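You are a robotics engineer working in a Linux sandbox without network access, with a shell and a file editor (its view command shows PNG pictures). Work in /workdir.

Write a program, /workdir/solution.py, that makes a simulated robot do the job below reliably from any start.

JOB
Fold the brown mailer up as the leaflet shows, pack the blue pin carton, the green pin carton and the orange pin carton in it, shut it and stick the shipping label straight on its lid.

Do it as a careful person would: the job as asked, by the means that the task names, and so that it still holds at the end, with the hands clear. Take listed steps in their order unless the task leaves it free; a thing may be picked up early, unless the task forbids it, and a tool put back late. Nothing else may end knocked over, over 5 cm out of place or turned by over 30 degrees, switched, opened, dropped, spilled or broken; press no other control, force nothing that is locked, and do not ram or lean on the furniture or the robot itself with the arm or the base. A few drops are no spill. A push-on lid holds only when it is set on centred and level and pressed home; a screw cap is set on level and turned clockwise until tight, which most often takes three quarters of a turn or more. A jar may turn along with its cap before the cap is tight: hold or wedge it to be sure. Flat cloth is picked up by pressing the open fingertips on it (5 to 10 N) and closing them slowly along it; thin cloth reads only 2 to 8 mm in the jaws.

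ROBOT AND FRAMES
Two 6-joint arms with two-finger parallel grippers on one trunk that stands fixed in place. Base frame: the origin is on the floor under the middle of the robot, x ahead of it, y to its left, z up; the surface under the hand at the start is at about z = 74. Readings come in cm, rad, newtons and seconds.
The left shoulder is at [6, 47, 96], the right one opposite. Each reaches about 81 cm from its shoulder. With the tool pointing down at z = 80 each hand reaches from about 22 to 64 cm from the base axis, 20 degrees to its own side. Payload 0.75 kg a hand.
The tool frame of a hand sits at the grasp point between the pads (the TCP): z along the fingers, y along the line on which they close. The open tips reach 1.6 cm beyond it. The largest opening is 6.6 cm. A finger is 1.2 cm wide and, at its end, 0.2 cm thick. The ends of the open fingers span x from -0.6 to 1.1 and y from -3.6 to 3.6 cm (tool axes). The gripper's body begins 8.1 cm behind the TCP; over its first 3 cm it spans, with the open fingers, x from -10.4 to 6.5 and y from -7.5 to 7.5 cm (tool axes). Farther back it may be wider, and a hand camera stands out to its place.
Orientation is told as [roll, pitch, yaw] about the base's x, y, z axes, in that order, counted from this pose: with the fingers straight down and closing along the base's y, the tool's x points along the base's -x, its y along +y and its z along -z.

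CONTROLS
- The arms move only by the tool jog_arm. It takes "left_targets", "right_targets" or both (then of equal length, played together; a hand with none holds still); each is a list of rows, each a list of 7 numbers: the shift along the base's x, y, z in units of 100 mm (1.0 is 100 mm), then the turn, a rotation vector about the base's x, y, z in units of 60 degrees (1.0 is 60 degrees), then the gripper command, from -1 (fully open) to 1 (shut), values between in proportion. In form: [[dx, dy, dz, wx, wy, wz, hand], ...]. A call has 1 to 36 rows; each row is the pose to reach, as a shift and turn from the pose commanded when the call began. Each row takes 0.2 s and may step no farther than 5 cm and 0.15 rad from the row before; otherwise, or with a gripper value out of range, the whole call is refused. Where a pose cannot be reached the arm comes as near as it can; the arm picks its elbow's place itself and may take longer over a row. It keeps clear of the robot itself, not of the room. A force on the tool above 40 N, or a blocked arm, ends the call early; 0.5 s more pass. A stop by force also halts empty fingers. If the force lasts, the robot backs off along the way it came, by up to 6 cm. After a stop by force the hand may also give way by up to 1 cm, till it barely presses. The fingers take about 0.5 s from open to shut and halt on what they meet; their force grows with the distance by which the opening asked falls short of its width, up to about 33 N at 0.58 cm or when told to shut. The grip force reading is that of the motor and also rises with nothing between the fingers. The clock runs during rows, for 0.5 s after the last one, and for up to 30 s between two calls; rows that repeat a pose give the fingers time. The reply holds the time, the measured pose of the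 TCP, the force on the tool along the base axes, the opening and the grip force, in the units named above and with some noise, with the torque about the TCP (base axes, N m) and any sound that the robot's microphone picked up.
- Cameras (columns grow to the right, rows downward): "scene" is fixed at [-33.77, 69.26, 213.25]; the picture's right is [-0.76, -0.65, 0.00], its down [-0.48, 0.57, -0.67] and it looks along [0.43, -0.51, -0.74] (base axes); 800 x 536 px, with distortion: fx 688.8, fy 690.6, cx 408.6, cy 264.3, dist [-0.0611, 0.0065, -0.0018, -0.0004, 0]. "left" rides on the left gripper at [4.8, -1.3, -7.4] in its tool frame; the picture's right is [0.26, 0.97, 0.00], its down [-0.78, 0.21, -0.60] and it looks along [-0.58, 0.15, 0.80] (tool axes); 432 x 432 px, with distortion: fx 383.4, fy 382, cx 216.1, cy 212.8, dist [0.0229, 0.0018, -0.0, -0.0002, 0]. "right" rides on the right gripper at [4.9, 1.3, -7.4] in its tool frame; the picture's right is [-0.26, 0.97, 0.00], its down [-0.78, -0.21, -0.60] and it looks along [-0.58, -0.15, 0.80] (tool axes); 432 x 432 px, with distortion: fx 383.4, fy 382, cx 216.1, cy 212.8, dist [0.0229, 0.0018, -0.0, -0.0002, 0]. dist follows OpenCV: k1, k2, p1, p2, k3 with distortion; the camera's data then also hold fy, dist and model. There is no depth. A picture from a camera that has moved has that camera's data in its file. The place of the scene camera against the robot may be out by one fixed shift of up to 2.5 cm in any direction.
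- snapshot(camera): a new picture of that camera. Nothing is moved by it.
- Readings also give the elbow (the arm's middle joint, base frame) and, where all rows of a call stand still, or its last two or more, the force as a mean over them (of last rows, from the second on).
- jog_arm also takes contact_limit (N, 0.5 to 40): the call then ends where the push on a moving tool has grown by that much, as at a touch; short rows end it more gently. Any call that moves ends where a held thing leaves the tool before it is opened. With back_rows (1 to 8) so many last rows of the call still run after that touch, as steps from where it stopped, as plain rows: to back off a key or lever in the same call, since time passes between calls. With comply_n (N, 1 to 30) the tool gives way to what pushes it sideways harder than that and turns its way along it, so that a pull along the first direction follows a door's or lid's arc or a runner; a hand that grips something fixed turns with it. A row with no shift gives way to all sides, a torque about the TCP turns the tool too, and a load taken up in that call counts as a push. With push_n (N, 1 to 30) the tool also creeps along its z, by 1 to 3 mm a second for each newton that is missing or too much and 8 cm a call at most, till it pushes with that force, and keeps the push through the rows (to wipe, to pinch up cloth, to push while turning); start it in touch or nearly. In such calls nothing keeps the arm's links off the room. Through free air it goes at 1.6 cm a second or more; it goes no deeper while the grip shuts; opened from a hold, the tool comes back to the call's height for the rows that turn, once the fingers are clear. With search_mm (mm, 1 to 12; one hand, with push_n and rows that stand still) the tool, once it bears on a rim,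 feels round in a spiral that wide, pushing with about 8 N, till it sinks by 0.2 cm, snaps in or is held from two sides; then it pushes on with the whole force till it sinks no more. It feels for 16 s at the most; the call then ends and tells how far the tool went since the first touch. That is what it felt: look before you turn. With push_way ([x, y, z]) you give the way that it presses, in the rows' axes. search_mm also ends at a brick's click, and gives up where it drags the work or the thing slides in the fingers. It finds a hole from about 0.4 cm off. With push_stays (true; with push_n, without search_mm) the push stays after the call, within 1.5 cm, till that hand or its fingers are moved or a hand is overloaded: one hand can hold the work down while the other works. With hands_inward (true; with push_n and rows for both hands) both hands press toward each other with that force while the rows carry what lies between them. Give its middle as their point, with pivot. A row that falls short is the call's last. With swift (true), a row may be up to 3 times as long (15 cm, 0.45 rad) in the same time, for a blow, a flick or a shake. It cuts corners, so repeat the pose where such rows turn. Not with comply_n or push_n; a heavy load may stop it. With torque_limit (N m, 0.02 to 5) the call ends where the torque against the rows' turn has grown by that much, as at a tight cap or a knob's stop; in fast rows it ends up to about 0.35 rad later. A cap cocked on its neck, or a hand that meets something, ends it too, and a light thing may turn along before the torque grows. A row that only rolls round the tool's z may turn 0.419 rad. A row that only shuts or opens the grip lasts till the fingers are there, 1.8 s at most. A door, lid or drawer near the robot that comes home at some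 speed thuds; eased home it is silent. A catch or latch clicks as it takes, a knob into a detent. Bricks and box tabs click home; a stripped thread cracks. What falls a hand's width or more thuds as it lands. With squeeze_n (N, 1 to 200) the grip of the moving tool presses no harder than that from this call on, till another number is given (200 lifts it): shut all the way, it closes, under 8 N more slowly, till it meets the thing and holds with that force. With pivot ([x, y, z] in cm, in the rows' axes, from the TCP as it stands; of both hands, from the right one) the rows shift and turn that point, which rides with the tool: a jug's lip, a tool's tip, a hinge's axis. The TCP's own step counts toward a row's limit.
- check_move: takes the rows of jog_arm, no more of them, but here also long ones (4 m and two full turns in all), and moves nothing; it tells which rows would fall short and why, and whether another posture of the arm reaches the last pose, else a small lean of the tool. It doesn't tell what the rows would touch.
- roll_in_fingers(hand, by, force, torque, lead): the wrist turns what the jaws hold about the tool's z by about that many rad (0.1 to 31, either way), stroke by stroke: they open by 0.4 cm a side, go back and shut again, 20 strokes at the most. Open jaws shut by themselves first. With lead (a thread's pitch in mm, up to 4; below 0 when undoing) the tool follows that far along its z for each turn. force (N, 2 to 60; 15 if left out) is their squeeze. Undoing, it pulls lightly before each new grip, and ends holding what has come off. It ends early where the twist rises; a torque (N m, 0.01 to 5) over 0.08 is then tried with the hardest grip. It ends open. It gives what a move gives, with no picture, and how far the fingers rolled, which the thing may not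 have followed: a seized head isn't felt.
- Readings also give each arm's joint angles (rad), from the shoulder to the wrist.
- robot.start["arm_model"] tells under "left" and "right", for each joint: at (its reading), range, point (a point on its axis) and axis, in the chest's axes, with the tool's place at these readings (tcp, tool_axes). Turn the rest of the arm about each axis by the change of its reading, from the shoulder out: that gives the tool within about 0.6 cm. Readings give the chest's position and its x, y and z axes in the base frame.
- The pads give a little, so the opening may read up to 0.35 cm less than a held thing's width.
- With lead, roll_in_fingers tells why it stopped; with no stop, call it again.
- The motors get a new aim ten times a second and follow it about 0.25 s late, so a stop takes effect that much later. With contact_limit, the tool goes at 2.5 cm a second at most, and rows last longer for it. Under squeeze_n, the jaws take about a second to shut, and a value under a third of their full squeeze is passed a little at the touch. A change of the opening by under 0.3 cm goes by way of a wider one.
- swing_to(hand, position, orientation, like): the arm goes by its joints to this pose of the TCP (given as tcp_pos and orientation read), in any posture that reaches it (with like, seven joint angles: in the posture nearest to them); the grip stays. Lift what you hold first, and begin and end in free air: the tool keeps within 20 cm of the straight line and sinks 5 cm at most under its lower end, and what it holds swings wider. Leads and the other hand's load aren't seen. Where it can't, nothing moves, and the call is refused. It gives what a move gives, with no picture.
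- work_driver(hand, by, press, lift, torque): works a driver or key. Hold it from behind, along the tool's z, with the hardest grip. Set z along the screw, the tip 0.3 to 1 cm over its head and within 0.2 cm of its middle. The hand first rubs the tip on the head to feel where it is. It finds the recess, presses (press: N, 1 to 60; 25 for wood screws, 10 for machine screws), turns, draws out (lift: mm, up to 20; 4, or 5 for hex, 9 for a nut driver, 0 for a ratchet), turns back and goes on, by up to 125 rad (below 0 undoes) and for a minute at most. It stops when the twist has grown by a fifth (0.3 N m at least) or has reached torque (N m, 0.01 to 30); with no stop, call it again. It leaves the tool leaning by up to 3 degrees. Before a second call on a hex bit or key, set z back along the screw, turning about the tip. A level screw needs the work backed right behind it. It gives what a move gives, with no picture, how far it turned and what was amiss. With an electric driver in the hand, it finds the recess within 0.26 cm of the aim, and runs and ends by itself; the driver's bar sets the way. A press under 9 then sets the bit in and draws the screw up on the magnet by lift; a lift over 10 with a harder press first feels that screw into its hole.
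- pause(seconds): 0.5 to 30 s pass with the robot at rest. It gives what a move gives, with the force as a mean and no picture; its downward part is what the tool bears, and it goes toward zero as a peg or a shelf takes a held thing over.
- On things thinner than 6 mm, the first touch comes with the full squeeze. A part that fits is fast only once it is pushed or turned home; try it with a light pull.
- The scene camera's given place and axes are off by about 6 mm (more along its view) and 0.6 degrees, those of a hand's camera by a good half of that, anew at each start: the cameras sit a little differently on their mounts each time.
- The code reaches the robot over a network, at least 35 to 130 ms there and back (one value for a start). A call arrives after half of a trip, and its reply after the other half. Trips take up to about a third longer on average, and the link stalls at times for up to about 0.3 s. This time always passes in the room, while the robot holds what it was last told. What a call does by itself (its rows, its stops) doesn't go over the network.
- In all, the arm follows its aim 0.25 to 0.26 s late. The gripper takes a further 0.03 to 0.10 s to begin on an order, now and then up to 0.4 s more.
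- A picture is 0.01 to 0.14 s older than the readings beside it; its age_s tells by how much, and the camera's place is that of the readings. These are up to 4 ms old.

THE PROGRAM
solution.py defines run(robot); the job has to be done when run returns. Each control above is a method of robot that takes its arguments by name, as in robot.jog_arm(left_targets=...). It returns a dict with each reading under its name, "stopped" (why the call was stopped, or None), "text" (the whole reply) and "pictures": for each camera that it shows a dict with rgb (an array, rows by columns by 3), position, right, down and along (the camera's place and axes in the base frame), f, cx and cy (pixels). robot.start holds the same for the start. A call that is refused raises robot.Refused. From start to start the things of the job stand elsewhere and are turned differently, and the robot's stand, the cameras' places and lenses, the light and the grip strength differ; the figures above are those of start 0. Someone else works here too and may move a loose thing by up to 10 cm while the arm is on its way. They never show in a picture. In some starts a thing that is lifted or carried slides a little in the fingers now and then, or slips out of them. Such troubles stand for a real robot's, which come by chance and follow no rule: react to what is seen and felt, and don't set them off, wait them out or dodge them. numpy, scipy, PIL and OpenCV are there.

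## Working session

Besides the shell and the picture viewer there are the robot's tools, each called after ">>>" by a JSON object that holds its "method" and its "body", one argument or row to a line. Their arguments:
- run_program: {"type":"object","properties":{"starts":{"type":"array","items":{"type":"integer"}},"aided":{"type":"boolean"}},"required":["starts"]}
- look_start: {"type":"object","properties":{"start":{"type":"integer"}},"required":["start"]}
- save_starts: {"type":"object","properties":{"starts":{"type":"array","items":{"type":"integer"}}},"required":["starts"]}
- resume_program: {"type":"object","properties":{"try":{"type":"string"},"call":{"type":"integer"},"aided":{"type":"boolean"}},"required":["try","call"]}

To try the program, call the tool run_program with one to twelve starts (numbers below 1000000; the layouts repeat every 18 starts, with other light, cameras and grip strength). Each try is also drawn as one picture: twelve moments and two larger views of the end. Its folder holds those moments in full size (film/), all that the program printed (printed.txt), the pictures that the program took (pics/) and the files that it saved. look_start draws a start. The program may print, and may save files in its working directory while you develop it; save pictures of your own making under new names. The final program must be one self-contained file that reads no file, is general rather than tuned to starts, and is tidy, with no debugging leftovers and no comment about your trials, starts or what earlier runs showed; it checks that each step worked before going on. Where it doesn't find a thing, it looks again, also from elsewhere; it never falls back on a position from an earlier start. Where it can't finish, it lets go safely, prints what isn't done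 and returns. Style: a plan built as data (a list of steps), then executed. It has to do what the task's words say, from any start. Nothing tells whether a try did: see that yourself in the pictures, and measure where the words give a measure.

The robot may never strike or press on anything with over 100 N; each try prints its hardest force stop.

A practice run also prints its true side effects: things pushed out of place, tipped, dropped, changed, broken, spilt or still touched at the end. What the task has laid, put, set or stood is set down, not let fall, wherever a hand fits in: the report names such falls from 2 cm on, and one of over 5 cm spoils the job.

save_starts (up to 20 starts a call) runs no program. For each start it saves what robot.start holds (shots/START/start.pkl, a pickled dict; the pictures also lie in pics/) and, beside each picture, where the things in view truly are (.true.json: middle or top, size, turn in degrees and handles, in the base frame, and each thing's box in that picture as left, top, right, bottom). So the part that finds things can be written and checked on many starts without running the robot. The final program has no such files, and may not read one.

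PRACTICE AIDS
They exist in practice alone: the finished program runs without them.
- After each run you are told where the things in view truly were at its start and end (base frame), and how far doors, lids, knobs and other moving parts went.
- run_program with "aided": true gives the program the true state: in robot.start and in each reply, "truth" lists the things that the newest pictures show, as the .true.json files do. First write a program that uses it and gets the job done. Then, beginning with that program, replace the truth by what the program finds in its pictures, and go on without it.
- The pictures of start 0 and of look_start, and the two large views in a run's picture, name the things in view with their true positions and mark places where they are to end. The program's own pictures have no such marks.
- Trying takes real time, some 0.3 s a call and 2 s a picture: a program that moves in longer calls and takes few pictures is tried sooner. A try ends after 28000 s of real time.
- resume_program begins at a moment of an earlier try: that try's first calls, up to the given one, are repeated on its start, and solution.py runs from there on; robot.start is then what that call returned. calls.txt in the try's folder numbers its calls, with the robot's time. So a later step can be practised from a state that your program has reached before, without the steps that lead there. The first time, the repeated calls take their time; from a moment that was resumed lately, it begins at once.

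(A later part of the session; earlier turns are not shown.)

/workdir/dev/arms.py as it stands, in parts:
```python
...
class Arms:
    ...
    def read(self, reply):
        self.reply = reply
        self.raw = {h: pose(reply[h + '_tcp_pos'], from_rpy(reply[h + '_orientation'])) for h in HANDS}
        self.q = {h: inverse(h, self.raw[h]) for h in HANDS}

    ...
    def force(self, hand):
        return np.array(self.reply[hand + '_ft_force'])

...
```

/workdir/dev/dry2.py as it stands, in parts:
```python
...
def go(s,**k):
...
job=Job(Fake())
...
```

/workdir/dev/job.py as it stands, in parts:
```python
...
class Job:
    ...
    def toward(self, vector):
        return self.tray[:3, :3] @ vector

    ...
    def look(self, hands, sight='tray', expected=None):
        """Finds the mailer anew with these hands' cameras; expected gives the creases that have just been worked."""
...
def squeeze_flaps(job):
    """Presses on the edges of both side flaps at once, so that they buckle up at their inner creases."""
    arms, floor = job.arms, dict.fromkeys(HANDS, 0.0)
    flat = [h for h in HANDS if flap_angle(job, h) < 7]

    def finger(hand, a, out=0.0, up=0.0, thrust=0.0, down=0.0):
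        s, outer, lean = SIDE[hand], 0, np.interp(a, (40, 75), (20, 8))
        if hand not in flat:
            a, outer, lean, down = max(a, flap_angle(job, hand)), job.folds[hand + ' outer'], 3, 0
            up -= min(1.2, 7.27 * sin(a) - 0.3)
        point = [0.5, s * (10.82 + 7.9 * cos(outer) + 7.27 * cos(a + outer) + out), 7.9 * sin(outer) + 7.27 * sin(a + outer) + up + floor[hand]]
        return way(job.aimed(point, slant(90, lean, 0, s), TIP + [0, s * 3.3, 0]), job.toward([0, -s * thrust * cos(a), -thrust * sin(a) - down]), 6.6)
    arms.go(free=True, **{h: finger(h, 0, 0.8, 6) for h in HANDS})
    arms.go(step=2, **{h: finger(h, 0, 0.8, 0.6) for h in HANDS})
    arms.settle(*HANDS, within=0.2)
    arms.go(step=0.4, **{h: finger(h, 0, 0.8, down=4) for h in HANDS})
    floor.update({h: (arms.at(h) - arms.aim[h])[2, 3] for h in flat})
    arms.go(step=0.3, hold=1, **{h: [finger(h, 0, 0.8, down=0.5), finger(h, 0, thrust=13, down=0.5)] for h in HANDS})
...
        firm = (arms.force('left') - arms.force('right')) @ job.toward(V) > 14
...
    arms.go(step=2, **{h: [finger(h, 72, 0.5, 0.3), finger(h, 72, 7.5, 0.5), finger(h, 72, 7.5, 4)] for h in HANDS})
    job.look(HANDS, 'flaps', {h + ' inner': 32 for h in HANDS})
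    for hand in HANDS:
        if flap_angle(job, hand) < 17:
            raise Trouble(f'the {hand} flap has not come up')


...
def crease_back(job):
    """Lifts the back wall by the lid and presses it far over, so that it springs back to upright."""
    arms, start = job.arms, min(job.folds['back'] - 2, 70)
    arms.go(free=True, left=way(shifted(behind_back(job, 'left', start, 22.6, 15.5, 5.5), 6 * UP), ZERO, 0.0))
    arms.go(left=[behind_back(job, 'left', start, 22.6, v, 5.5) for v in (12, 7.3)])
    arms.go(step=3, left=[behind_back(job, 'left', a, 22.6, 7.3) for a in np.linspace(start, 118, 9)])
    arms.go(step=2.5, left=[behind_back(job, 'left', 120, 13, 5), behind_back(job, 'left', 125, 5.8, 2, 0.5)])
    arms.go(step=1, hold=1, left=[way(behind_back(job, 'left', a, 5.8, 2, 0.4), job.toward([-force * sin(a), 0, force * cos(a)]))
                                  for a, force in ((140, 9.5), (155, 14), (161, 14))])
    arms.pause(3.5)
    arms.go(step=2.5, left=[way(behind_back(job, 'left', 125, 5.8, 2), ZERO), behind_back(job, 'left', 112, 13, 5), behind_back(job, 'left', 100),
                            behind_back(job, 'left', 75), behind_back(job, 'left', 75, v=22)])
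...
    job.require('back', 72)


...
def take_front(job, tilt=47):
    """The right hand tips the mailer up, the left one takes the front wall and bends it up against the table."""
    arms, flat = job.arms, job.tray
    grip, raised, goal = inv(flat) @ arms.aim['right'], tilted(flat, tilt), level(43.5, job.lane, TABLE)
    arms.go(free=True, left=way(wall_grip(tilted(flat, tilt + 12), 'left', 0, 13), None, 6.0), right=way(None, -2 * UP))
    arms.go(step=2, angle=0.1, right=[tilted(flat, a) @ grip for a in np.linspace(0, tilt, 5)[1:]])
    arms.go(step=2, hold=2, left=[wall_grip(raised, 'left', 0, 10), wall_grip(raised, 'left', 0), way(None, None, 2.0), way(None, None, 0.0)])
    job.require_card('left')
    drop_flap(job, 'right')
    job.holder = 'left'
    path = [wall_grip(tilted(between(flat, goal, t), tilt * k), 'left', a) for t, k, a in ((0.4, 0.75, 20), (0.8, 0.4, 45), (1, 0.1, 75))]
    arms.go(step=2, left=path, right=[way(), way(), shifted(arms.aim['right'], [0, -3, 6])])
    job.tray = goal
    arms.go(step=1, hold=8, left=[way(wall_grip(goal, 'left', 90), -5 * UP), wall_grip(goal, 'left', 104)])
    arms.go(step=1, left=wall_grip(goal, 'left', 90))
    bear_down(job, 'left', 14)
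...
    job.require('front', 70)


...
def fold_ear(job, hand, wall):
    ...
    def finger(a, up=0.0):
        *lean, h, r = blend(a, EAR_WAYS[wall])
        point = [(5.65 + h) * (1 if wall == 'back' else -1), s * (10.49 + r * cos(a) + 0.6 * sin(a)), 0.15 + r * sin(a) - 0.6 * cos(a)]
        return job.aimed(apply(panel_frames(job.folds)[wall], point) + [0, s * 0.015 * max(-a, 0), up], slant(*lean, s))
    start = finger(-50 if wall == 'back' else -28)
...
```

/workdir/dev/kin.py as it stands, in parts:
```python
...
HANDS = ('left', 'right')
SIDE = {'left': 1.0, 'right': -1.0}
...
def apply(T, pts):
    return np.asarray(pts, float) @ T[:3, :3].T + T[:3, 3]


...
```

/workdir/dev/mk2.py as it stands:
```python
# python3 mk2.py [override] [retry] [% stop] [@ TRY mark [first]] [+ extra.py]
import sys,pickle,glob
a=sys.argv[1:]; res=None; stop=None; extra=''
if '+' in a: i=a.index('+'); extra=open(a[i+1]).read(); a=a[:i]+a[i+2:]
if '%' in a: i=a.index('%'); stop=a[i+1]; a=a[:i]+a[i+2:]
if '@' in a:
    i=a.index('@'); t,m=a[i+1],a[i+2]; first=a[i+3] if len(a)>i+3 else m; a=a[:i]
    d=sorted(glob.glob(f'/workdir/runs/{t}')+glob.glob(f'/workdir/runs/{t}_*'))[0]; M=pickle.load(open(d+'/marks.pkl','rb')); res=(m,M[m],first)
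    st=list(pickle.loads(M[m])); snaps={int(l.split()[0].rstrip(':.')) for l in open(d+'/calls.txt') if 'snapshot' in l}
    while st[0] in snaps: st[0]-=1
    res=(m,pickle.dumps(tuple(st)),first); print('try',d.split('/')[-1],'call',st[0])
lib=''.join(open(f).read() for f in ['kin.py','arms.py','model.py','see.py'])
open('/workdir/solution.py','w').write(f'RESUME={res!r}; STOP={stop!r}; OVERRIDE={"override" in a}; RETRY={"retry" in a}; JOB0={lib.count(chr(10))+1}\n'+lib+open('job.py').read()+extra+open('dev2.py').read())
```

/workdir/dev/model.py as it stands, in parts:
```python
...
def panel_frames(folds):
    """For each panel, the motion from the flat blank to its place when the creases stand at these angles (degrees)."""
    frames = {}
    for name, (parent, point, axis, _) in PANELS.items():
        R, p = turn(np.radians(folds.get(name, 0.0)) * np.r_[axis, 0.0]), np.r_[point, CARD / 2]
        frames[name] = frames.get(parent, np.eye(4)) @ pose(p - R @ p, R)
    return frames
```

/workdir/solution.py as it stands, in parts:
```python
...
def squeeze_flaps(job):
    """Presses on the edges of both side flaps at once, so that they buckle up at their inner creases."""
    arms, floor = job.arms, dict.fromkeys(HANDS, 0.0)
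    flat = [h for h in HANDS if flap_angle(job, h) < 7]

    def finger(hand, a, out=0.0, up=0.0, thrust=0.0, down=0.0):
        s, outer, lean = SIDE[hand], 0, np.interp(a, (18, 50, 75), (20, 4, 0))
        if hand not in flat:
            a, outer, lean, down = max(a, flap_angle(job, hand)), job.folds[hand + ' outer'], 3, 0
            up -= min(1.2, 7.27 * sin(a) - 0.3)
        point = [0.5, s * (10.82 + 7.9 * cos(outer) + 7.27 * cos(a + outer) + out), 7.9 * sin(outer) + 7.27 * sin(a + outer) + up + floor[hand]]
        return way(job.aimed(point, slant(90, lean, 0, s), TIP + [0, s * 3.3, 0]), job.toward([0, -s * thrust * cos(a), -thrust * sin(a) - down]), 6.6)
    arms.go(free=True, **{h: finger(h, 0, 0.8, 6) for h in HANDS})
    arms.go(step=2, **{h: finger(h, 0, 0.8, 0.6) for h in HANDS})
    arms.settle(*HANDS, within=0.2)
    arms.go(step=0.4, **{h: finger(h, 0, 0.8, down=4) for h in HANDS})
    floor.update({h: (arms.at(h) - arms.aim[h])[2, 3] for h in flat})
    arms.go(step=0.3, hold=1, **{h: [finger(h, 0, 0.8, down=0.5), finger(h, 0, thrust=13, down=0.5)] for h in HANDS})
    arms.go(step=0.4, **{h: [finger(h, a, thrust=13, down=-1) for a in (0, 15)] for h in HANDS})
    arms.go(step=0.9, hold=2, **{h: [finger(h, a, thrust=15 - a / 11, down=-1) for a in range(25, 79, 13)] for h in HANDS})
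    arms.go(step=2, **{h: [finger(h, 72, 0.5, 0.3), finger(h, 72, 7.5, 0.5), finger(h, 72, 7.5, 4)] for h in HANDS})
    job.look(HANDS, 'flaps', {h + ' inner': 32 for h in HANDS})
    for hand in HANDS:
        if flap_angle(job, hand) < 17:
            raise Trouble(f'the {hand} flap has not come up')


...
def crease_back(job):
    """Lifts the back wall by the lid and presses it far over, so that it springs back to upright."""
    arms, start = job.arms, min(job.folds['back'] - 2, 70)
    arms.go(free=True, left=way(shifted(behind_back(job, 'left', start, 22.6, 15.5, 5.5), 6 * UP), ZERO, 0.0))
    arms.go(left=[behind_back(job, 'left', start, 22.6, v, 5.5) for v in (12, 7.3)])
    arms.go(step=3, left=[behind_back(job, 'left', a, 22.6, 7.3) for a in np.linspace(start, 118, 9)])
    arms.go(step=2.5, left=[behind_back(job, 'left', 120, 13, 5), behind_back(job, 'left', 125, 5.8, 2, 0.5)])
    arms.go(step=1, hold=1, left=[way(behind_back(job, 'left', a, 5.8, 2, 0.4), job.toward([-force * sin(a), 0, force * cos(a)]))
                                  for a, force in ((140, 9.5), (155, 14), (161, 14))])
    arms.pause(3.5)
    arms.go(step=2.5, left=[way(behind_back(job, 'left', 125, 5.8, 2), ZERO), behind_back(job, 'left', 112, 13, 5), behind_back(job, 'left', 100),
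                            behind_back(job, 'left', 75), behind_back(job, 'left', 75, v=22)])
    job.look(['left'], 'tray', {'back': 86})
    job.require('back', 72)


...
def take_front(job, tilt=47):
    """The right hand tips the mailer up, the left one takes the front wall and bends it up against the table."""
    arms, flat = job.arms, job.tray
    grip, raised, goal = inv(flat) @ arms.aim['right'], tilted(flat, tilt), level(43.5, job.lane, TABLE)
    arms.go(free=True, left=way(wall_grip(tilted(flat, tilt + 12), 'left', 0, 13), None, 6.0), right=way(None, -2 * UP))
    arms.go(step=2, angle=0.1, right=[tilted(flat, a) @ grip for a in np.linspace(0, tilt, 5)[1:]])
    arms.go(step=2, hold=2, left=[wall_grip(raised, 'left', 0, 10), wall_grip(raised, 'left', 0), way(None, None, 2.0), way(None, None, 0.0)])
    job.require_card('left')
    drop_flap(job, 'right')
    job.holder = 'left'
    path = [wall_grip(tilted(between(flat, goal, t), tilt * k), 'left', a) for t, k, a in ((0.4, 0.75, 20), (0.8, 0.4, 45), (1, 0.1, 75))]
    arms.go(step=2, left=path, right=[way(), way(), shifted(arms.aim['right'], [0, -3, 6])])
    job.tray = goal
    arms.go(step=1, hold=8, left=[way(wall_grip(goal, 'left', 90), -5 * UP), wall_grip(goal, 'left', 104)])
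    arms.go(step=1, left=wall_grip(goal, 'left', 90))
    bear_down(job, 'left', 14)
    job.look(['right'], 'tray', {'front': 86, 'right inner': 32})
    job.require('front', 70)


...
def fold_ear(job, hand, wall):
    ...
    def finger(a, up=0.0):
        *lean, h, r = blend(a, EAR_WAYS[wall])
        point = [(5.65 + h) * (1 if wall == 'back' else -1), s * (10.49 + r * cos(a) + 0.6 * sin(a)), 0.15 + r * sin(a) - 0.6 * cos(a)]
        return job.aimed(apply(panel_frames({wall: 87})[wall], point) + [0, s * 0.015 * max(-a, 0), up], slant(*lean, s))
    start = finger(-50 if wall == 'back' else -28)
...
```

>>> {"method": "run_program", "body": {
  "starts": [7,2,13],
  "aided": true
}}

```text
start 7: the program ran to its end; ended at 79 s after 65 calls; force stops 0; side effects: none; picture: runs/075_start7/film.png
truly, at the start (base frame, cm): brown mailer middle [34.5, -1.0, 74.1], turned -88.0 degrees; blue pin carton middle [51.0, 28.6, 74.8], turned -180.0 degrees; brown mailer inside top [34.9, -1.0, 74.3], turned -88.0 degrees; green pin carton middle [52.8, 21.8, 74.8], turned -9.0 degrees; orange pin carton middle [55.2, 35.8, 74.8], turned -17.0 degrees; shipping label middle [43.1, -52.7, 81.5], turned -108.0 degrees; brown mailer right outer wall middle [35.1, -15.5, 74.1], turned to -0.0 degrees (shut 90.0, open 0.0); brown mailer left inner wall middle [33.7, 21.4, 74.1], turned to 0.0 degrees (shut 90.0, open 0.0); brown mailer right front ear middle [25.8, -14.4, 74.1], turned to -0.0 degrees (shut 90.0, open 0.0); brown mailer left wall top middle [33.8, 17.5, 74.1], turned to 0.0 degrees (shut 90.0, open 0.0); brown mailer right wall top middle [35.2, -19.5, 74.1], turned to 0.0 degrees (shut 90.0, open 0.0); brown mailer front wall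 middle [25.2, -1.4, 74.1], turned to -0.0 degrees (shut 90.0, open 0.0); brown mailer right back ear middle [44.2, -13.7, 74.1], turned to 0.0 degrees (shut 90.0, open 0.0); brown mailer left outer wall middle [34.0, 13.5, 74.1], turned to -0.0 degrees (shut 90.0, open 0.0); brown mailer back wall middle [43.8, -0.7, 74.1], turned to -0.0 degrees (shut 90.0, open 0.0); brown mailer left back ear middle [43.2, 12.3, 74.1], turned to 0.0 degrees (shut 90.0, open 0.0)
truly, at the end (base frame, cm): brown mailer middle [32.3, 0.5, 74.2], turned -89.0 degrees; blue pin carton middle [37.3, 33.8, 74.8], turned -180.0 degrees; brown mailer inside top [32.7, 0.5, 74.3], turned -89.0 degrees; green pin carton middle [55.3, 44.3, 74.8], turned -30.0 degrees; orange pin carton middle [55.2, 35.8, 74.8], turned -17.0 degrees; shipping label middle [43.1, -52.7, 81.5], turned -108.0 degrees; brown mailer left inner wall middle [31.8, 22.9, 74.2], turned to -0.4 degrees (shut 90.0, open 0.0); brown mailer right inner wall middle [32.9, -21.9, 74.2], turned to -0.7 degrees (shut 90.0, open 0.0); brown mailer right wall top middle [32.8, -18.0, 74.2], turned to -0.6 degrees (shut 90.0, open 0.0); brown mailer left wall top middle [31.9, 19.0, 74.2], turned to -0.3 degrees (shut 90.0, open 0.0); brown mailer right outer wall middle [32.7, -14.0, 74.2], turned to 0.7 degrees (shut 90.0, open 0.0); brown mailer right front ear middle [23.5, -12.8, 74.2], turned to 0.0 degrees (shut 90.0, open 0.0); brown mailer left outer wall middle [32.0, 15.0, 74.2], turned to 0.5 degrees (shut 90.0, open 0.0); brown mailer left front ear middle [22.9, 13.3, 74.2], turned to 0.0 degrees (shut 90.0, open 0.0); brown mailer right back ear middle [41.8, -12.3, 74.2], turned to 0.1 degrees (shut 90.0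, open 0.0); brown mailer left back ear middle [41.2, 13.7, 74.2], turned to 0.0 degrees (shut 90.0, open 0.0)
truly, parts that move: brown mailer right outer wall turns from 90 (shut) to 0 (open) degrees: -0 at the start, -0 to 0.7 on the way, 0.7 at the end; brown mailer left inner wall turns from 90 (shut) to 0 (open) degrees: 0 at the start, -0.4 to 5.7 on the way, -0.4 at the end; brown mailer right front ear turns from 90 (shut) to 0 (open) degrees: -0 at the start, -0 to -0 on the way, 0 at the end; brown mailer left wall top turns from 90 (shut) to 0 (open) degrees: 0 at the start, -0.3 to 5.2 on the way, -0.3 at the end; brown mailer right wall top turns from 90 (shut) to 0 (open) degrees: 0 at the start, -0.6 to 6.6 on the way, -0.6 at the end; brown mailer front wall turns from 90 (shut) to 0 (open) degrees: -0 at the start, -0 to -0 on the way, -0 at the end; brown mailer right back ear turns from 90 (shut) to 0 (open) degrees: 0 at the start, 0 to 0.1 on the way, 0.1 at the end; brown mailer left outer wall turns from 90 (shut) to 0 (open) degrees: -0 at the start, -0 to 0.5 on the way, 0.5 at the end

start 2: the program ran to its end; ended at 152 s after 105 calls; force stops 0; side effects: mailer front is still touched; picture: runs/075_start2/film.png
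truly, at the start (base frame, cm): brown mailer middle [32.5, 13.6, 74.1], turned -110.0 degrees; blue pin carton middle [45.3, 55.8, 74.8], turned 16.0 degrees; brown mailer inside top [32.9, 13.4, 74.3], turned -110.0 degrees; green pin carton middle [51.7, 34.1, 74.8], turned -104.0 degrees; orange pin carton middle [26.7, 43.2, 74.8], turned 39.0 degrees; shipping label middle [49.5, -32.1, 81.5], turned -67.0 degrees; brown mailer right outer wall middle [27.5, 0.0, 74.1], turned to -0.0 degrees (shut 90.0, open 0.0); brown mailer right wall top middle [26.2, -3.8, 74.1], turned to 0.0 degrees (shut 90.0, open 0.0); brown mailer right back ear middle [36.6, -1.8, 74.1], turned to 0.0 degrees (shut 90.0, open 0.0); brown mailer right inner wall middle [24.8, -7.5, 74.1], turned to 0.0 degrees (shut 90.0, open 0.0); brown mailer back wall middle [41.3, 10.4, 74.1], turned to -0.0 degrees (shut 90.0, open 0.0); brown mailer front wall middle [23.8, 16.8, 74.1], turned to -0.0 degrees (shut 90.0, open 0.0); brown mailer right lid wing middle [45.5, -4.4, 74.1], turned to 0.0 degrees (shut 90.0, open 0.0); brown mailer lid middle [49.8, 7.3, 74.1], turned to -0.0 degrees (shut 90.0, open 0.0); brown mailer left inner wall middle [40.2, 34.6, 74.1], turned to 0.0 degrees (shut 90.0, open 0.0); brown mailer left wall top middle [38.8, 30.9, 74.1], turned to 0.0 degrees (shut 90.0, open 0.0)
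truly, at the end (base frame, cm): brown mailer middle [44.3, 11.9, 74.1], turned -91.0 degrees; blue pin carton middle [45.3, 55.8, 74.8], turned 16.0 degrees; brown mailer inside top [44.7, 11.9, 74.3], turned -91.0 degrees; green pin carton middle [56.1, 45.8, 74.8], turned -30.0 degrees; orange pin carton middle [26.4, 49.9, 74.8], turned 30.0 degrees; shipping label middle [49.5, -32.1, 81.5], turned -67.0 degrees; brown mailer left front ear middle [38.8, 25.0, 77.7], turned to 0.0 degrees (shut 90.0, open 0.0); brown mailer front wall middle [38.5, 12.0, 77.8], turned to 87.6 degrees (shut 90.0, open 0.0); brown mailer left outer wall middle [44.6, 26.4, 74.2], turned to 0.6 degrees (shut 90.0, open 0.0); brown mailer left wall top middle [44.7, 30.3, 74.2], turned to 0.6 degrees (shut 90.0, open 0.0); brown mailer left back ear middle [51.8, 24.7, 77.3], turned to -6.9 degrees (shut 90.0, open 0.0); brown mailer right front ear middle [38.3, -1.0, 77.7], turned to 1.2 degrees (shut 90.0, open 0.0); brown mailer back wall middle [51.3, 11.7, 77.6], turned to 68.5 degrees (shut 90.0, open 0.0); brown mailer left inner wall middle [44.8, 33.7, 76.2], turned to 32.0 degrees (shut 90.0, open 0.0); brown mailer right inner wall middle [43.9, -9.9, 76.3], turned to 33.4 degrees (shut 90.0, open 0.0); brown mailer left lid wing middle [54.8, 24.1, 86.0], turned to 0.8 degrees (shut 90.0, open 0.0)
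truly, parts that move: brown mailer right outer wall turns from 90 (shut) to 0 (open) degrees: -0 at the start, -3 to 1.7 on the way, 0.6 at the end; brown mailer right wall top turns from 90 (shut) to 0 (open) degrees: 0 at the start, -0.3 to 6.4 on the way, 1.2 at the end; brown mailer right back ear turns from 90 (shut) to 0 (open) degrees: 0 at the start, -28 to 0.4 on the way, -3.8 at the end; brown mailer right inner wall turns from 90 (shut) to 0 (open) degrees: 0 at the start, 0 to 70.4 on the way, 33.4 at the end; brown mailer back wall turns from 90 (shut) to 0 (open) degrees: -0 at the start, -0 to 148.7 on the way, 68.5 at the end; brown mailer front wall turns from 90 (shut) to 0 (open) degrees: -0 at the start, -0 to 101.4 on the way, 87.6 at the end; brown mailer right lid wing turns from 90 (shut) to 0 (open) degrees: 0 at the start, 0 to 0.3 on the way, 0.3 at the end; brown mailer lid turns from 90 (shut) to 0 (open) degrees: -0 at the start, -0 to 8.2 on the way, 0.7 at the end

start 13: the program ran to its end; ended at 71 s after 58 calls; force stops 0; side effects: none; picture: runs/075_start13/film.png
truly, at the start (base frame, cm): brown mailer middle [28.0, 8.6, 74.1], turned -82.0 degrees; blue pin carton middle [50.4, 32.8, 74.8], turned -150.0 degrees; brown mailer inside top [28.4, 8.7, 74.3], turned -82.0 degrees; green pin carton middle [27.0, 43.8, 74.8], turned 9.0 degrees; orange pin carton middle [49.8, 48.2, 74.8], turned -15.0 degrees; shipping label middle [32.5, -36.3, 81.5], turned -60.0 degrees; brown mailer right outer wall middle [30.1, -5.7, 74.1], turned to -0.0 degrees (shut 90.0, open 0.0); brown mailer right wall top middle [30.7, -9.7, 74.1], turned to 0.0 degrees (shut 90.0, open 0.0); brown mailer right front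 ear middle [20.8, -5.6, 74.1], turned to -0.0 degrees (shut 90.0, open 0.0); brown mailer right back ear middle [39.0, -3.0, 74.1], turned to 0.0 degrees (shut 90.0, open 0.0); brown mailer front wall middle [18.9, 7.3, 74.1], turned to -0.0 degrees (shut 90.0, open 0.0); brown mailer right inner wall middle [31.2, -13.6, 74.1], turned to 0.0 degrees (shut 90.0, open 0.0); brown mailer back wall middle [37.3, 9.9, 74.1], turned to -0.0 degrees (shut 90.0, open 0.0); brown mailer left lid wing middle [44.5, 23.5, 74.1], turned to 0.0 degrees (shut 90.0, open 0.0); brown mailer right lid wing middle [48.0, -1.1, 74.1], turned to 0.0 degrees (shut 90.0, open 0.0); brown mailer left back ear middle [35.3, 22.8, 74.1], turned to 0.0 degrees (shut 90.0, open 0.0)
truly, at the end (base frame, cm): brown mailer middle [31.6, 8.7, 74.2], turned -89.0 degrees; blue pin carton middle [39.8, 55.9, 74.8], turned -150.0 degrees; brown mailer inside top [32.0, 8.7, 74.3], turned -89.0 degrees; green pin carton middle [27.0, 43.8, 74.8], turned 9.0 degrees; orange pin carton middle [49.8, 48.2, 74.8], turned -15.0 degrees; shipping label middle [32.5, -36.3, 81.5], turned -60.0 degrees; brown mailer right inner wall middle [32.1, -13.7, 74.2], turned to -0.4 degrees (shut 90.0, open 0.0); brown mailer left inner wall middle [31.1, 31.1, 74.2], turned to -0.7 degrees (shut 90.0, open 0.0); brown mailer right wall top middle [32.0, -9.8, 74.2], turned to -0.3 degrees (shut 90.0, open 0.0); brown mailer left wall top middle [31.1, 27.2, 74.2], turned to -0.7 degrees (shut 90.0, open 0.0); brown mailer right outer wall middle [31.9, -5.8, 74.2], turned to 0.5 degrees (shut 90.0, open 0.0); brown mailer right front ear middle [22.7, -4.6, 74.2], turned to 0.1 degrees (shut 90.0, open 0.0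); brown mailer left outer wall middle [31.2, 23.2, 74.2], turned to 0.7 degrees (shut 90.0, open 0.0); brown mailer left front ear middle [22.1, 21.5, 74.2], turned to 0.1 degrees (shut 90.0, open 0.0); brown mailer right back ear middle [41.0, -4.1, 74.2], turned to 0.1 degrees (shut 90.0, open 0.0); label feeder middle [34.8, -35.0, 77.7], turned -60.0 degrees
truly, parts that move: brown mailer right outer wall turns from 90 (shut) to 0 (open) degrees: -0 at the start, -0 to 0.5 on the way, 0.5 at the end; brown mailer right wall top turns from 90 (shut) to 0 (open) degrees: 0 at the start, -0.3 to 4.7 on the way, -0.3 at the end; brown mailer right front ear turns from 90 (shut) to 0 (open) degrees: -0 at the start, -0 to 0.1 on the way, 0.1 at the end; brown mailer right back ear turns from 90 (shut) to 0 (open) degrees: 0 at the start, 0 to 0.1 on the way, 0.1 at the end; brown mailer front wall turns from 90 (shut) to 0 (open) degrees: -0 at the start, -0 to -0 on the way, -0 at the end; brown mailer right inner wall turns from 90 (shut) to 0 (open) degrees: 0 at the start, -0.4 to 5.1 on the way, -0.4 at the end; brown mailer back wall turns from 90 (shut) to 0 (open) degrees: -0 at the start, -0 to -0 on the way, -0 at the end; brown mailer left lid wing turns from 90 (shut) to 0 (open) degrees: 0 at the start, 0 to 0.1 on the way, 0.1 at the end
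```

```bash
cd /workdir/runs; for d in 075*; do echo $d; sed -n '/== squeeze/,$p' $d/out.txt | grep -v '^  File\|~~\|^$' | cut -c1-200 | tail -n +5; done
```

```text
075_start13
 .[52] squeeze_flaps:320 l: e[ 0.1 -0.1  0.1] F[-3. 15.  2.] w6.6 r: e[-0.2  0.1  0.1] F[ -1. -16.   3.] w6.61 | [31.5  9.2] y1 t0 
 .[53] squeeze_flaps:321 l: e[-0.  -0.1  0.1] F[ 0. 11. -1.] w6.6 r: e[-0.3 -0.1 -0.6] F[  0. -13.  -0.] w6.6 | [31.5  9.2] y1 t0 Lt=6 Li=7 Rt=5 Ri=5
 .[54] squeeze_flaps:322 l: e[-0.2 -0.1 -0.3] F[-2.  2.  0.] w6.55 r: e[-0.4 -0.1 -0.8] F[-3. -4.  1.] w6.6 | [31.6  8.7] y1 t0 
 .[55] squeeze_flaps:323 l: e[0.1 0.  0.1] F[-0. -0. -3.] w6.55 r: e[-0.1 -0.1 -0.3] F[-0.  1. -2.] w6.6 | [31.6  8.7] y1 t0 
LOOK 2 [58] lr ok=True flaw=0.011 m=372 sh=0.94 e[ 0.18 -0.01] y0.0 Li=-1+5 Ri=-0+5
FAIL Traceback (most recent call last):
    if not RETRY and p[0] not in(make_room,pack_carton): p[0](job,*p[1:])
    raise Trouble(f'the {hand} flap has not come up')
<run_path>.Trouble: the left flap has not come up
== fail call 58 t 70.8
075_start2
 .[69] squeeze_flaps:320 l: e[ 0.  -0.   0.1] F[-1. 15.  2.] w6.6 r: e[-0.4  0.2 -0. ] F[ -4. -17.   6.] w6.6 | [32.7 12.2] y-3 t0 
 .[70] squeeze_flaps:321 l: e[-0.1 -0.  -0.1] F[ 0. 13. -1.] w6.6 r: e[-0.4 -0.  -0.5] F[ -1. -11.  -2.] w6.6 | [32.7 12.1] y-3 t0 Lt=6 Li=7 Rt=5 Ri=6
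 .[71] squeeze_flaps:322 l: e[-0.1  0.5 -0.2] F[-3.  7. 10.] w6.6 r: e[-0.3 -0.2 -0.1] F[-3. -7.  9.] w6.6 | [32.7 12.1] y-3 t0 Lt=5 Li=70 Rt=6 Ri=70
 .[72] squeeze_flaps:323 l: e[ 0.   0.  -0.2] F[-0. -0. -2.] w6.6 r: e[-0.  -0.1 -0.3] F[ 1.  0. -2.] w6.6 | [32.7 12.3] y-3 t0 Li=33 Ri=33
LOOK 2 [75] lr ok=True flaw=0.007 m=374 sh=0.94 e[-0.3   0.12] y0.7 
== start_back call 75 t 88.9
 .[76] pinch_flaps:339 l: e[-0.2  0.1 -0.2] F[-3. -0. -0.] w6.6 r: e[-0.1 -0.2  0. ] F[0. 0. 1.] w6.6 | [32.7 12.3] y-3 t0 Li=33 Ri=33
 .[77] pinch_flaps:340 l: e[-0.1 -0.1 -0.1] F[-1.  0.  0.] w0.21 r: e[-0.1  0.  -0. ] F[-1. -2.  2.] w0.21 | [32.7 12.4] y-3 t0 Lo=5 Lt=7 Li=52 Ro=2 Rt=6 Ri=54
 .[78] start_back:364 l: e[-0.1 -0.  -0.2] F[-6.  0.  7.] w0.21 r: e[0.1 0.  0. ] F[-6. -1.  7.] w0.21 | [36.  12.3] y-3 t55 Lo=-3 Lt=7 Li=59 Ro=-3 Rt=4 Ri=60
 .[79] start_back:365 l: e[-0.2 -0.1 -0.2] F[ 4. -1. -1.] w0.21 r: e[-0.1 -0.  -0.2] F[ 4.  3. -1.] w0.21 | [32.6 12.4] y-2 t0 Lo=4 Lt=6 Li=54 Rt=5 Ri=57
 .[80] drop_flap:346 l: e[-0.   0.1 -0.2] F[ 0.  0. -3.] w6.0 r: e[-0.1  0.  -0.2] F[1. 0. 1.] w0.21 | [32.6 12.4] y-3 t0 Li=33 Rt=6 Ri=58
 .[81] bear_down:112 r: e[-0.1  0.   0.2] F[-2. -4. 14.] w0.21 | [32.7 12.4] y-2 t0 Li=33 Ri=62
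 .[82] bear_down:113 r: e[ 0.  -0.1 -0.1] F[ 0. -2. 16.] w0.24 | [32.7 12.5] y-2 t0 Li=33 Ri=61
LOOK 3 [84] l ok=True flaw=0.004 m=158 sh=0.91 e[-0.2   0.05] y-0.1 back=20+0
== crease_back call 84 t 105.6
 .[85] crease_back:384 l: e[-0.1  0.2 -0.2] F[-6.  1.  2.] w0.0 r: e[ 0.  -0.1 -0.1] F[-1. -1. 12.] w0.24 | [32.6 12.5] y-2 t0 back~20 Li~33 Ri=60
 .[86] crease_back:385 l: e[-0.2 -0.3  0. ] F[-6.  2.  2.] w0.0 r: e[ 0.  -0.1 -0.1] F[-1. -1. 11.] w0.24 | [32.6 12.5] y-2 t0 back~20 Li~33 Ri=60
 .[87] crease_back:386 l: e[ 0.2 -0.  -0.1] F[ 4. -1. -2.] w0.0 r: e[ 0.  -0.1 -0.1] F[ 0. -0. 10.] w0.24 | [32.5 12.5] y-2 t0 back~20 lid=8 Li~33 Ri=59
 .[88] crease_back:387 l: e[0.3 0.1 0.1] F[-0.  2.  2.] w0.0 r: e[ 0.  -0.1 -0.1] F[ 1. -1. 11.] w0.24 | [32.4 12.5] y-2 t0 back=119 Li~33 Ri=59
 .[89] crease_back:388 l: e[ 0.4 -0.1  0.8] F[ 5.  4. 26.] w0.0 r: e[-0.  -0.1 -0.1] F[1. 1. 8.] w0.27 | [31.1 12.3] y2 t0 back=142 Li~33 Lbe=-8 Ri=58 Rbe=-9
 .[91] crease_back:391 l: e[-0.   0.2 -0.1] F[-4. -1.  1.] w0.0 r: e[-0.1 -0.1 -0.1] F[-1. -0.  9.] w0.3 | [31.2 12.4] y1 t0 back=82 Li=32 Lbe=-10 Ri=57 Rbe=-10
LOOK 4 [93] l ok=True flaw=0.007 m=70 sh=0.67 e[-0.28  0.09] y0.5 Lbe=-10+9 Rbe=-10+10 Ri=57+5
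   OVERRIDE left back ear
   OVERRIDE right back ear
== take_front call 93 t 130.7
 .[94] take_front:409 l: e[-0.2  0.1 -0.3] F[-0.  0.  1.] w6.0 r: e[-0.2  0.3  0.1] F[-0.  1. -1.] w0.21 | [31.7 12.6] y0 t1 back~82 Li~32 Lbe~-10 Rt=4 Ri=57 Rbe=-10
 .[95] take_front:410 r: e[0.  0.2 0.3] F[-4. -2.  4.] w0.21 | [34.  12.6] y-1 t47 back=71 Li~32 Lbe~-10 Rt=5 Ri=58 Rbe=-3
 .[96] take_front:411 l: e[ 0.   0.1 -0.1] F[-1. -0.  4.] w0.21 r: e[-0.1  0.2  0.3] F[-3. -1.  5.] w0.24 | [33.7 12.5] y-1 t43 back~71 Li~32 Lbe~-10 Rt=5 Ri=58 Rbe=-3
 .[97] drop_flap:346 r: e[-0.  -0.4 -0.7] F[ 1.  0. -2.] w6.0 | [33.7 12.7] y0 t43 front=2 back~71 Li=32 Lbe~-10 Ri=34 Rbe=-4
 .[98] take_front:416 l: e[-0. -0.  0.] F[-3.  1.  2.] w0.27 r: e[-0.  -0.1 -0.5] F[ 6.  2. -2.] w6.0 | [44.3 11.9] y-1 t2 front=71 back=68 Li=32 Lbe=-7 Ri=34 Rbe~-4
 .[99] take_front:418 l: e[ 0.5 -0.2  0.6] F[-2.  3. 14.] w0.21 | [44.3 11.9] y-1 t0 front=101 back=68 Li=32 Lbe=-7 Ri=33 Rbe~-4
 .[100] take_front:419 l: e[ 0.4 -0.1  0.6] F[ 3. -1.  9.] w0.21 | [44.3 11.9] y-1 t0 front=87 back=68 Li=32 Lbe=-7 Ri=33 Rbe~-4
 .[101] bear_down:112 l: e[ 0.4 -0.1  1. ] F[-2.  5. 25.] w0.21 | [44.3 11.9] y-1 t0 front=88 back=68 Li=32 Lbe=-7 Ri=33 Rbe~-4
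 .[102] bear_down:113 l: e[-0.  0.  0.] F[-1. -0. 19.] w0.21 | [44.3 11.9] y-1 t0 front=88 back=68 Li=32 Lbe=-7 Ri=33 Rbe~-4
 .[103] bear_down:115 l: e[-0.  0.  0.] F[-1.  1.  8.] w0.21 | [44.3 11.9] y-1 t0 front=88 back=68 Li=32 Lbe=-7 Ri=33 Rbe~-4
LOOK 5 [105] r ok=True flaw=0.006 m=115 sh=0.77 e[-0.38  0.05] y0.3 back=68+8 front=88-1 Lbe=-7-5 Li=32+5
== shift_tray_42_None_25 call 105 t 151.9
075_start7
 .[59] squeeze_flaps:320 l: e[-0.4 -0.2 -0. ] F[-5. 16.  6.] w6.59 r: e[-0.4  0.   0. ] F[ -3. -17.   4.] w6.59 | [32.3  0.9] y1 t0 
 .[60] squeeze_flaps:321 l: e[-0.3 -0.1 -0.5] F[-1. 13. -2.] w6.59 r: e[-0.3  0.  -0.1] F[  1. -12.  -0.] w6.59 | [32.3  0.9] y1 t0 Lt=5 Li=6 Rt=7 Ri=7
 .[61] squeeze_flaps:322 l: e[-0.5 -0.  -0.7] F[-4.  3.  0.] w6.59 r: e[-0.5  0.  -0.6] F[-2. -3. -0.] w6.59 | [32.3  0.5] y1 t0 
 .[62] squeeze_flaps:323 l: e[-0.2  0.  -0.3] F[-0.  0. -2.] w6.59 r: e[ 0.1 -0.  -0.4] F[-1. -0. -2.] w6.59 | [32.3  0.5] y1 t0 
LOOK 2 [65] lr ok=True flaw=0.017 m=369 sh=0.92 e[0.41 0.05] y0.3 
FAIL Traceback (most recent call last):
    if not RETRY and p[0] not in(make_room,pack_carton): p[0](job,*p[1:])
    raise Trouble(f'the {hand} flap has not come up')
<run_path>.Trouble: the left flap has not come up
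== fail call 65 t 78.9
```

```bash
cd /workdir/dev; cat > /tmp/ed.py <<'EOF'
s=open('job.py').read()
s=s.replace("np.interp(a, (18, 50, 75), (20, 4, 0))","np.interp(a, (40, 75), (20, 8))")
s=s.replace('''    arms.go(step=0.4, **{h: [finger(h, a, thrust=13, down=-1) for a in (0, 15)] for h in HANDS})
    arms.go(step=0.9, hold=2, **{h: [finger(h, a, thrust=15 - a / 11, down=-1) for a in range(25, 79, 13)] for h in HANDS})
''','''    arms.go(step=0.4, **{h: [finger(h, 0, thrust=14, down=-1), finger(h, 14, thrust=19, down=-1)] for h in HANDS})
    for stage in (((25, 22), (36, 22), (47, 21)), ((57, 18), (67, 15), (77, 12))):
        firm = SIDE['left'] * (arms.force('left') - arms.force('right')) @ job.toward(V) > 14
        arms.go(step=0.9, **{h: [finger(h, a, thrust=force if firm else 4) for a, force in stage] for h in HANDS})
'''.replace("SIDE['left'] * ",""))
s=s.replace("job.look(['right'], 'tray', {'front': 86, 'right inner': 32})","job.look(['right'], 'tray', {'front': 86, 'back': job.folds['back'] - 10, 'right inner': 32})")
s=s.replace("apply(panel_frames({wall: 87})[wall], point)","apply(panel_frames(job.folds)[wall], point)")
s=s.replace("job.look(['left'], 'tray', {'back': 86})","job.look(['left'], 'tray', {'back': 86, **{h + ' back ear': -6 for h in HANDS}})")
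open('job.py','w').write(s)
EOF
python3 /tmp/ed.py; python3 dry2.py 7; python3 mk2.py override % lock_side_right
```

```text
start 7 lane 1.5 raw -10 edge 52
  park [('blue', array([50., 44.]), 0), ('green', array([36., 34.]), 0)] 0.3
  #48 crease_back/crease_back:387 n=4: [l lim 0.0 [ 0.3  1.2  0.9  1.3  1.  -2. ]@3]
end 540
```

>>> {"method": "run_program", "body": {
  "starts": [7,13,3],
  "aided": true
}}

```text
start 7: the program ran to its end; ended at 239 s after 143 calls; force stops 0; side effects: mailer front is still touched; mailer right inner is still touched; picture: runs/076_start7/film.png
truly, at the start (base frame, cm): brown mailer middle [34.5, -1.0, 74.1], turned -88.0 degrees; blue pin carton middle [51.0, 28.6, 74.8], turned -180.0 degrees; brown mailer inside top [34.9, -1.0, 74.3], turned -88.0 degrees; green pin carton middle [52.8, 21.8, 74.8], turned -9.0 degrees; orange pin carton middle [55.2, 35.8, 74.8], turned -17.0 degrees; shipping label middle [43.1, -52.7, 81.5], turned -108.0 degrees; brown mailer right outer wall middle [35.1, -15.5, 74.1], turned to -0.0 degrees (shut 90.0, open 0.0); brown mailer left inner wall middle [33.7, 21.4, 74.1], turned to 0.0 degrees (shut 90.0, open 0.0); brown mailer right front ear middle [25.8, -14.4, 74.1], turned to -0.0 degrees (shut 90.0, open 0.0); brown mailer left wall top middle [33.8, 17.5, 74.1], turned to 0.0 degrees (shut 90.0, open 0.0); brown mailer right wall top middle [35.2, -19.5, 74.1], turned to 0.0 degrees (shut 90.0, open 0.0); brown mailer front wall middle [25.2, -1.4, 74.1], turned to -0.0 degrees (shut 90.0, open 0.0); brown mailer right back ear middle [44.2, -13.7, 74.1], turned to 0.0 degrees (shut 90.0, open 0.0); brown mailer left outer wall middle [34.0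, 13.5, 74.1], turned to -0.0 degrees (shut 90.0, open 0.0); brown mailer back wall middle [43.8, -0.7, 74.1], turned to -0.0 degrees (shut 90.0, open 0.0); brown mailer left back ear middle [43.2, 12.3, 74.1], turned to 0.0 degrees (shut 90.0, open 0.0)
truly, at the end (base frame, cm): brown mailer middle [42.6, 1.8, 74.2], turned -88.0 degrees; blue pin carton middle [37.4, 34.1, 74.8], turned 180.0 degrees; green pin carton middle [55.2, 44.3, 74.8], turned -30.0 degrees; orange pin carton middle [55.2, 35.8, 74.8], turned -17.0 degrees; shipping label middle [43.1, -52.7, 81.5], turned -108.0 degrees; brown mailer right wall top middle [43.0, -8.7, 81.7], turned to 49.7 degrees (shut 90.0, open 0.0); brown mailer right inner wall middle [43.0, -8.1, 78.3], turned to 123.3 degrees (shut 90.0, open 0.0); brown mailer right outer wall middle [43.0, -9.0, 77.8], turned to 90.3 degrees (shut 90.0, open 0.0); brown mailer right front ear middle [39.6, -8.8, 77.9], turned to 89.9 degrees (shut 90.0, open 0.0); brown mailer right back ear middle [46.6, -8.5, 78.0], turned to 89.9 degrees (shut 90.0, open 0.0); brown mailer left front ear middle [36.1, 14.5, 77.6], turned to 0.0 degrees (shut 90.0, open 0.0); brown mailer front wall middle [36.6, 1.5, 77.8], turned to 85.1 degrees (shut 90.0, open 0.0); brown mailer left outer wall middle [41.9, 16.3, 74.2], turned to 0.5 degrees (shut 90.0, open 0.0); brown mailer right lid wing middle [50.3, -10.3, 86.8], turned to 0.1 degrees (shut 90.0, open 0.0); brown mailer back wall middle [48.7, 2.0, 77.8], turned to 82.4 degrees (shut 90.0, open 0.0); brown mailer left wall top middle [41.8, 20.3, 74.2], turned to 0.6 degrees (shut 90.0, open 0.0)
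truly, parts that move: brown mailer right outer wall turns from 90 (shut) to 0 (open) degrees: -0 at the start, -3.7 to 90.5 on the way, 90.3 at the end; brown mailer left inner wall turns from 90 (shut) to 0 (open) degrees: 0 at the start, 0 to 72.7 on the way, 32.8 at the end; brown mailer right front ear turns from 90 (shut) to 0 (open) degrees: -0 at the start, -0 to 156.4 on the way, 89.9 at the end; brown mailer left wall top turns from 90 (shut) to 0 (open) degrees: 0 at the start, 0 to 8.4 on the way, 0.6 at the end; brown mailer right wall top turns from 90 (shut) to 0 (open) degrees: 0 at the start, -3.5 to 59.9 on the way, 49.7 at the end; brown mailer front wall turns from 90 (shut) to 0 (open) degrees: -0 at the start, -0 to 101.2 on the way, 85.1 at the end; brown mailer right back ear turns from 90 (shut) to 0 (open) degrees: 0 at the start, -28.4 to 162.1 on the way, 89.9 at the end; brown mailer left outer wall turns from 90 (shut) to 0 (open) degrees: -0 at the start, -3.5 to 4 on the way, 0.5 at the end

start 13: the program ran to its end; ended at 125 s after 81 calls; force stops 0; side effects: mailer front is still touched; mailer right inner is still touched; picture: runs/076_start13/film.png
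truly, at the start (base frame, cm): brown mailer middle [28.0, 8.6, 74.1], turned -82.0 degrees; blue pin carton middle [50.4, 32.8, 74.8], turned -150.0 degrees; brown mailer inside top [28.4, 8.7, 74.3], turned -82.0 degrees; green pin carton middle [27.0, 43.8, 74.8], turned 9.0 degrees; orange pin carton middle [49.8, 48.2, 74.8], turned -15.0 degrees; shipping label middle [32.5, -36.3, 81.5], turned -60.0 degrees; brown mailer right outer wall middle [30.1, -5.7, 74.1], turned to -0.0 degrees (shut 90.0, open 0.0); brown mailer right wall top middle [30.7, -9.7, 74.1], turned to 0.0 degrees (shut 90.0, open 0.0); brown mailer right front ear middle [20.8, -5.6, 74.1], turned to -0.0 degrees (shut 90.0, open 0.0); brown mailer right back ear middle [39.0, -3.0, 74.1], turned to 0.0 degrees (shut 90.0, open 0.0); brown mailer front wall middle [18.9, 7.3, 74.1], turned to -0.0 degrees (shut 90.0, open 0.0); brown mailer right inner wall middle [31.2, -13.6, 74.1], turned to 0.0 degrees (shut 90.0, open 0.0); brown mailer back wall middle [37.3, 9.9, 74.1], turned to -0.0 degrees (shut 90.0, open 0.0); brown mailer left lid wing middle [44.5, 23.5, 74.1], turned to 0.0 degrees (shut 90.0, open 0.0); brown mailer right lid wing middle [48.0, -1.1, 74.1], turned to 0.0 degrees (shut 90.0, open 0.0); brown mailer left back ear middle [35.3, 22.8, 74.1], turned to 0.0 degrees (shut 90.0, open 0.0)
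truly, at the end (base frame, cm): brown mailer middle [35.5, 10.4, 77.4], turned -95.0 degrees; blue pin carton middle [39.8, 55.9, 74.8], turned -150.0 degrees; brown mailer inside top [36.0, 10.4, 77.3], turned -95.0 degrees; green pin carton middle [27.0, 43.8, 74.8], turned 9.0 degrees; orange pin carton middle [49.8, 48.2, 74.8], turned -15.0 degrees; shipping label middle [32.5, -36.3, 81.5], turned -60.0 degrees; brown mailer right inner wall middle [35.6, -9.8, 80.2], turned to 64.0 degrees (shut 90.0, open 0.0); brown mailer right wall top middle [33.9, -8.0, 77.3], turned to 5.2 degrees (shut 90.0, open 0.0); brown mailer right back ear middle [41.8, -3.2, 76.3], turned to -5.1 degrees (shut 90.0, open 0.0); brown mailer right outer wall middle [34.2, -4.1, 77.3], turned to -0.1 degrees (shut 90.0, open 0.0); brown mailer front wall middle [27.9, 11.1, 82.5], turned to 0.5 degrees (shut 90.0, open 0.0); brown mailer left front ear middle [29.1, 24.0, 82.5], turned to 0.1 degrees (shut 90.0, open 0.0); brown mailer right lid wing middle [48.7, -3.3, 82.6], turned to 0.1 degrees (shut 90.0, open 0.0); brown mailer right front ear middle [26.8, -1.9, 82.5], turned to 1.2 degrees (shut 90.0, open 0.0); brown mailer left outer wall middle [36.9, 24.8, 77.4], turned to 0.1 degrees (shut 90.0, open 0.0); brown mailer left wall top middle [37.2, 28.8, 77.4], turned to 0.6 degrees (shut 90.0, open 0.0)
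truly, parts that move: brown mailer right outer wall turns from 90 (shut) to 0 (open) degrees: -0 at the start, -3.1 to 3.5 on the way, -0.1 at the end; brown mailer right wall top turns from 90 (shut) to 0 (open) degrees: 0 at the start, -0.3 to 12.2 on the way, 5.2 at the end; brown mailer right front ear turns from 90 (shut) to 0 (open) degrees: -0 at the start, -0 to 1.4 on the way, 1.2 at the end; brown mailer right back ear turns from 90 (shut) to 0 (open) degrees: 0 at the start, -32.8 to 0.1 on the way, -5.1 at the end; brown mailer front wall turns from 90 (shut) to 0 (open) degrees: -0 at the start, -0 to 0.5 on the way, 0.5 at the end; brown mailer right inner wall turns from 90 (shut) to 0 (open) degrees: 0 at the start, 0 to 74.8 on the way, 64 at the end; brown mailer back wall turns from 90 (shut) to 0 (open) degrees: -0 at the start, -0 to 150.1 on the way, 74.8 at the end; brown mailer left lid wing turns from 90 (shut) to 0 (open) degrees: 0 at the start, 0 to 0.9 on the way, 0.7 at the end

start 3: the program ran to its end; ended at 276 s after 164 calls; force stops 0; side effects: mailer front is still touched; mailer right inner is still touched; picture: runs/076_start3/film.png
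truly, at the start (base frame, cm): brown mailer middle [29.8, -5.0, 74.1], turned -62.0 degrees; blue pin carton middle [35.8, 21.3, 74.8], turned -7.0 degrees; brown mailer inside top [30.1, -4.8, 74.3], turned -62.0 degrees; green pin carton middle [31.9, 30.0, 74.8], turned 7.0 degrees; orange pin carton middle [43.4, 36.1, 74.8], turned 177.0 degrees; shipping label middle [51.3, -38.6, 81.5], turned -57.0 degrees; brown mailer left lid wing middle [40.0, 14.7, 74.1], turned to -0.0 degrees (shut 90.0, open 0.0); brown mailer front wall middle [21.6, -9.4, 74.1], turned to -0.0 degrees (shut 90.0, open 0.0); brown mailer left back ear middle [31.6, 10.8, 74.1], turned to 0.0 degrees (shut 90.0, open 0.0); brown mailer back wall middle [38.0, -0.5, 74.1], turned to -0.0 degrees (shut 90.0, open 0.0); brown mailer right outer wall middle [36.7, -17.7, 74.1], turned to 0.0 degrees (shut 90.0, open 0.0); brown mailer left outer wall middle [22.9, 7.8, 74.1], turned to -0.0 degrees (shut 90.0, open 0.0); brown mailer right front ear middle [27.9, -20.8, 74.1], turned to -0.0 degrees (shut 90.0, open 0.0); brown mailer left front ear middle [15.5, 2.1, 74.1], turned to -0.0 degrees (shut 90.0, open 0.0); brown mailer left wall top middle [21.0, 11.3, 74.1], turned to 0.0 degrees (shut 90.0, open 0.0); brown mailer left inner wall middle [19.1, 14.7, 74.1], turned to 0.0 degrees (shut 90.0, open 0.0)
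truly, at the end (base frame, cm): brown mailer middle [42.6, 7.6, 74.2], turned -87.0 degrees; blue pin carton middle [54.5, 40.5, 74.8], turned 1.0 degrees; orange pin carton middle [35.3, 42.2, 74.8], turned -179.0 degrees; shipping label middle [51.3, -38.6, 81.5], turned -57.0 degrees; brown mailer right inner wall middle [43.1, -2.2, 78.3], turned to 123.4 degrees (shut 90.0, open 0.0); brown mailer right outer wall middle [43.2, -3.2, 77.8], turned to 90.3 degrees (shut 90.0, open 0.0); brown mailer right wall top middle [43.1, -2.9, 81.7], turned to 49.9 degrees (shut 90.0, open 0.0); brown mailer right front ear middle [39.9, -3.0, 77.8], turned to 90.0 degrees (shut 90.0, open 0.0); brown mailer right back ear middle [46.7, -2.7, 78.0], turned to 89.9 degrees (shut 90.0, open 0.0); brown mailer left front ear middle [36.1, 20.3, 77.7], turned to 0.1 degrees (shut 90.0, open 0.0); brown mailer front wall middle [36.8, 7.3, 77.8], turned to 87.6 degrees (shut 90.0, open 0.0); brown mailer left outer wall middle [41.8, 22.1, 74.2], turned to 0.4 degrees (shut 90.0, open 0.0); brown mailer right lid wing middle [50.4, -4.4, 86.8], turned to 0.1 degrees (shut 90.0, open 0.0); brown mailer back wall middle [48.7, 7.9, 77.8], turned to 82.8 degrees (shut 90.0, open 0.0); brown mailer left wall top middle [41.6, 26.1, 74.2], turned to 0.6 degrees (shut 90.0, open 0.0); brown mailer left back ear middle [48.3, 20.9, 77.6], turned to -7.4 degrees (shut 90.0, open 0.0)
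truly, parts that move: brown mailer left lid wing turns from 90 (shut) to 0 (open) degrees: -0 at the start, -0 to 1.1 on the way, 0.8 at the end; brown mailer front wall turns from 90 (shut) to 0 (open) degrees: -0 at the start, -1.4 to 102.3 on the way, 87.6 at the end; brown mailer left back ear turns from 90 (shut) to 0 (open) degrees: 0 at the start, -28.5 to 0.1 on the way, -7.4 at the end; brown mailer back wall turns from 90 (shut) to 0 (open) degrees: -0 at the start, -0 to 148.8 on the way, 82.8 at the end; brown mailer right outer wall turns from 90 (shut) to 0 (open) degrees: 0 at the start, -2.9 to 90.4 on the way, 90.3 at the end; brown mailer left outer wall turns from 90 (shut) to 0 (open) degrees: -0 at the start, -2.8 to 1.8 on the way, 0.4 at the end; brown mailer right front ear turns from 90 (shut) to 0 (open) degrees: -0 at the start, -0 to 155 on the way, 90 at the end; brown mailer left front ear turns from 90 (shut) to 0 (open) degrees: -0 at the start, -0 to 0.1 on the way, 0.1 at the end
```

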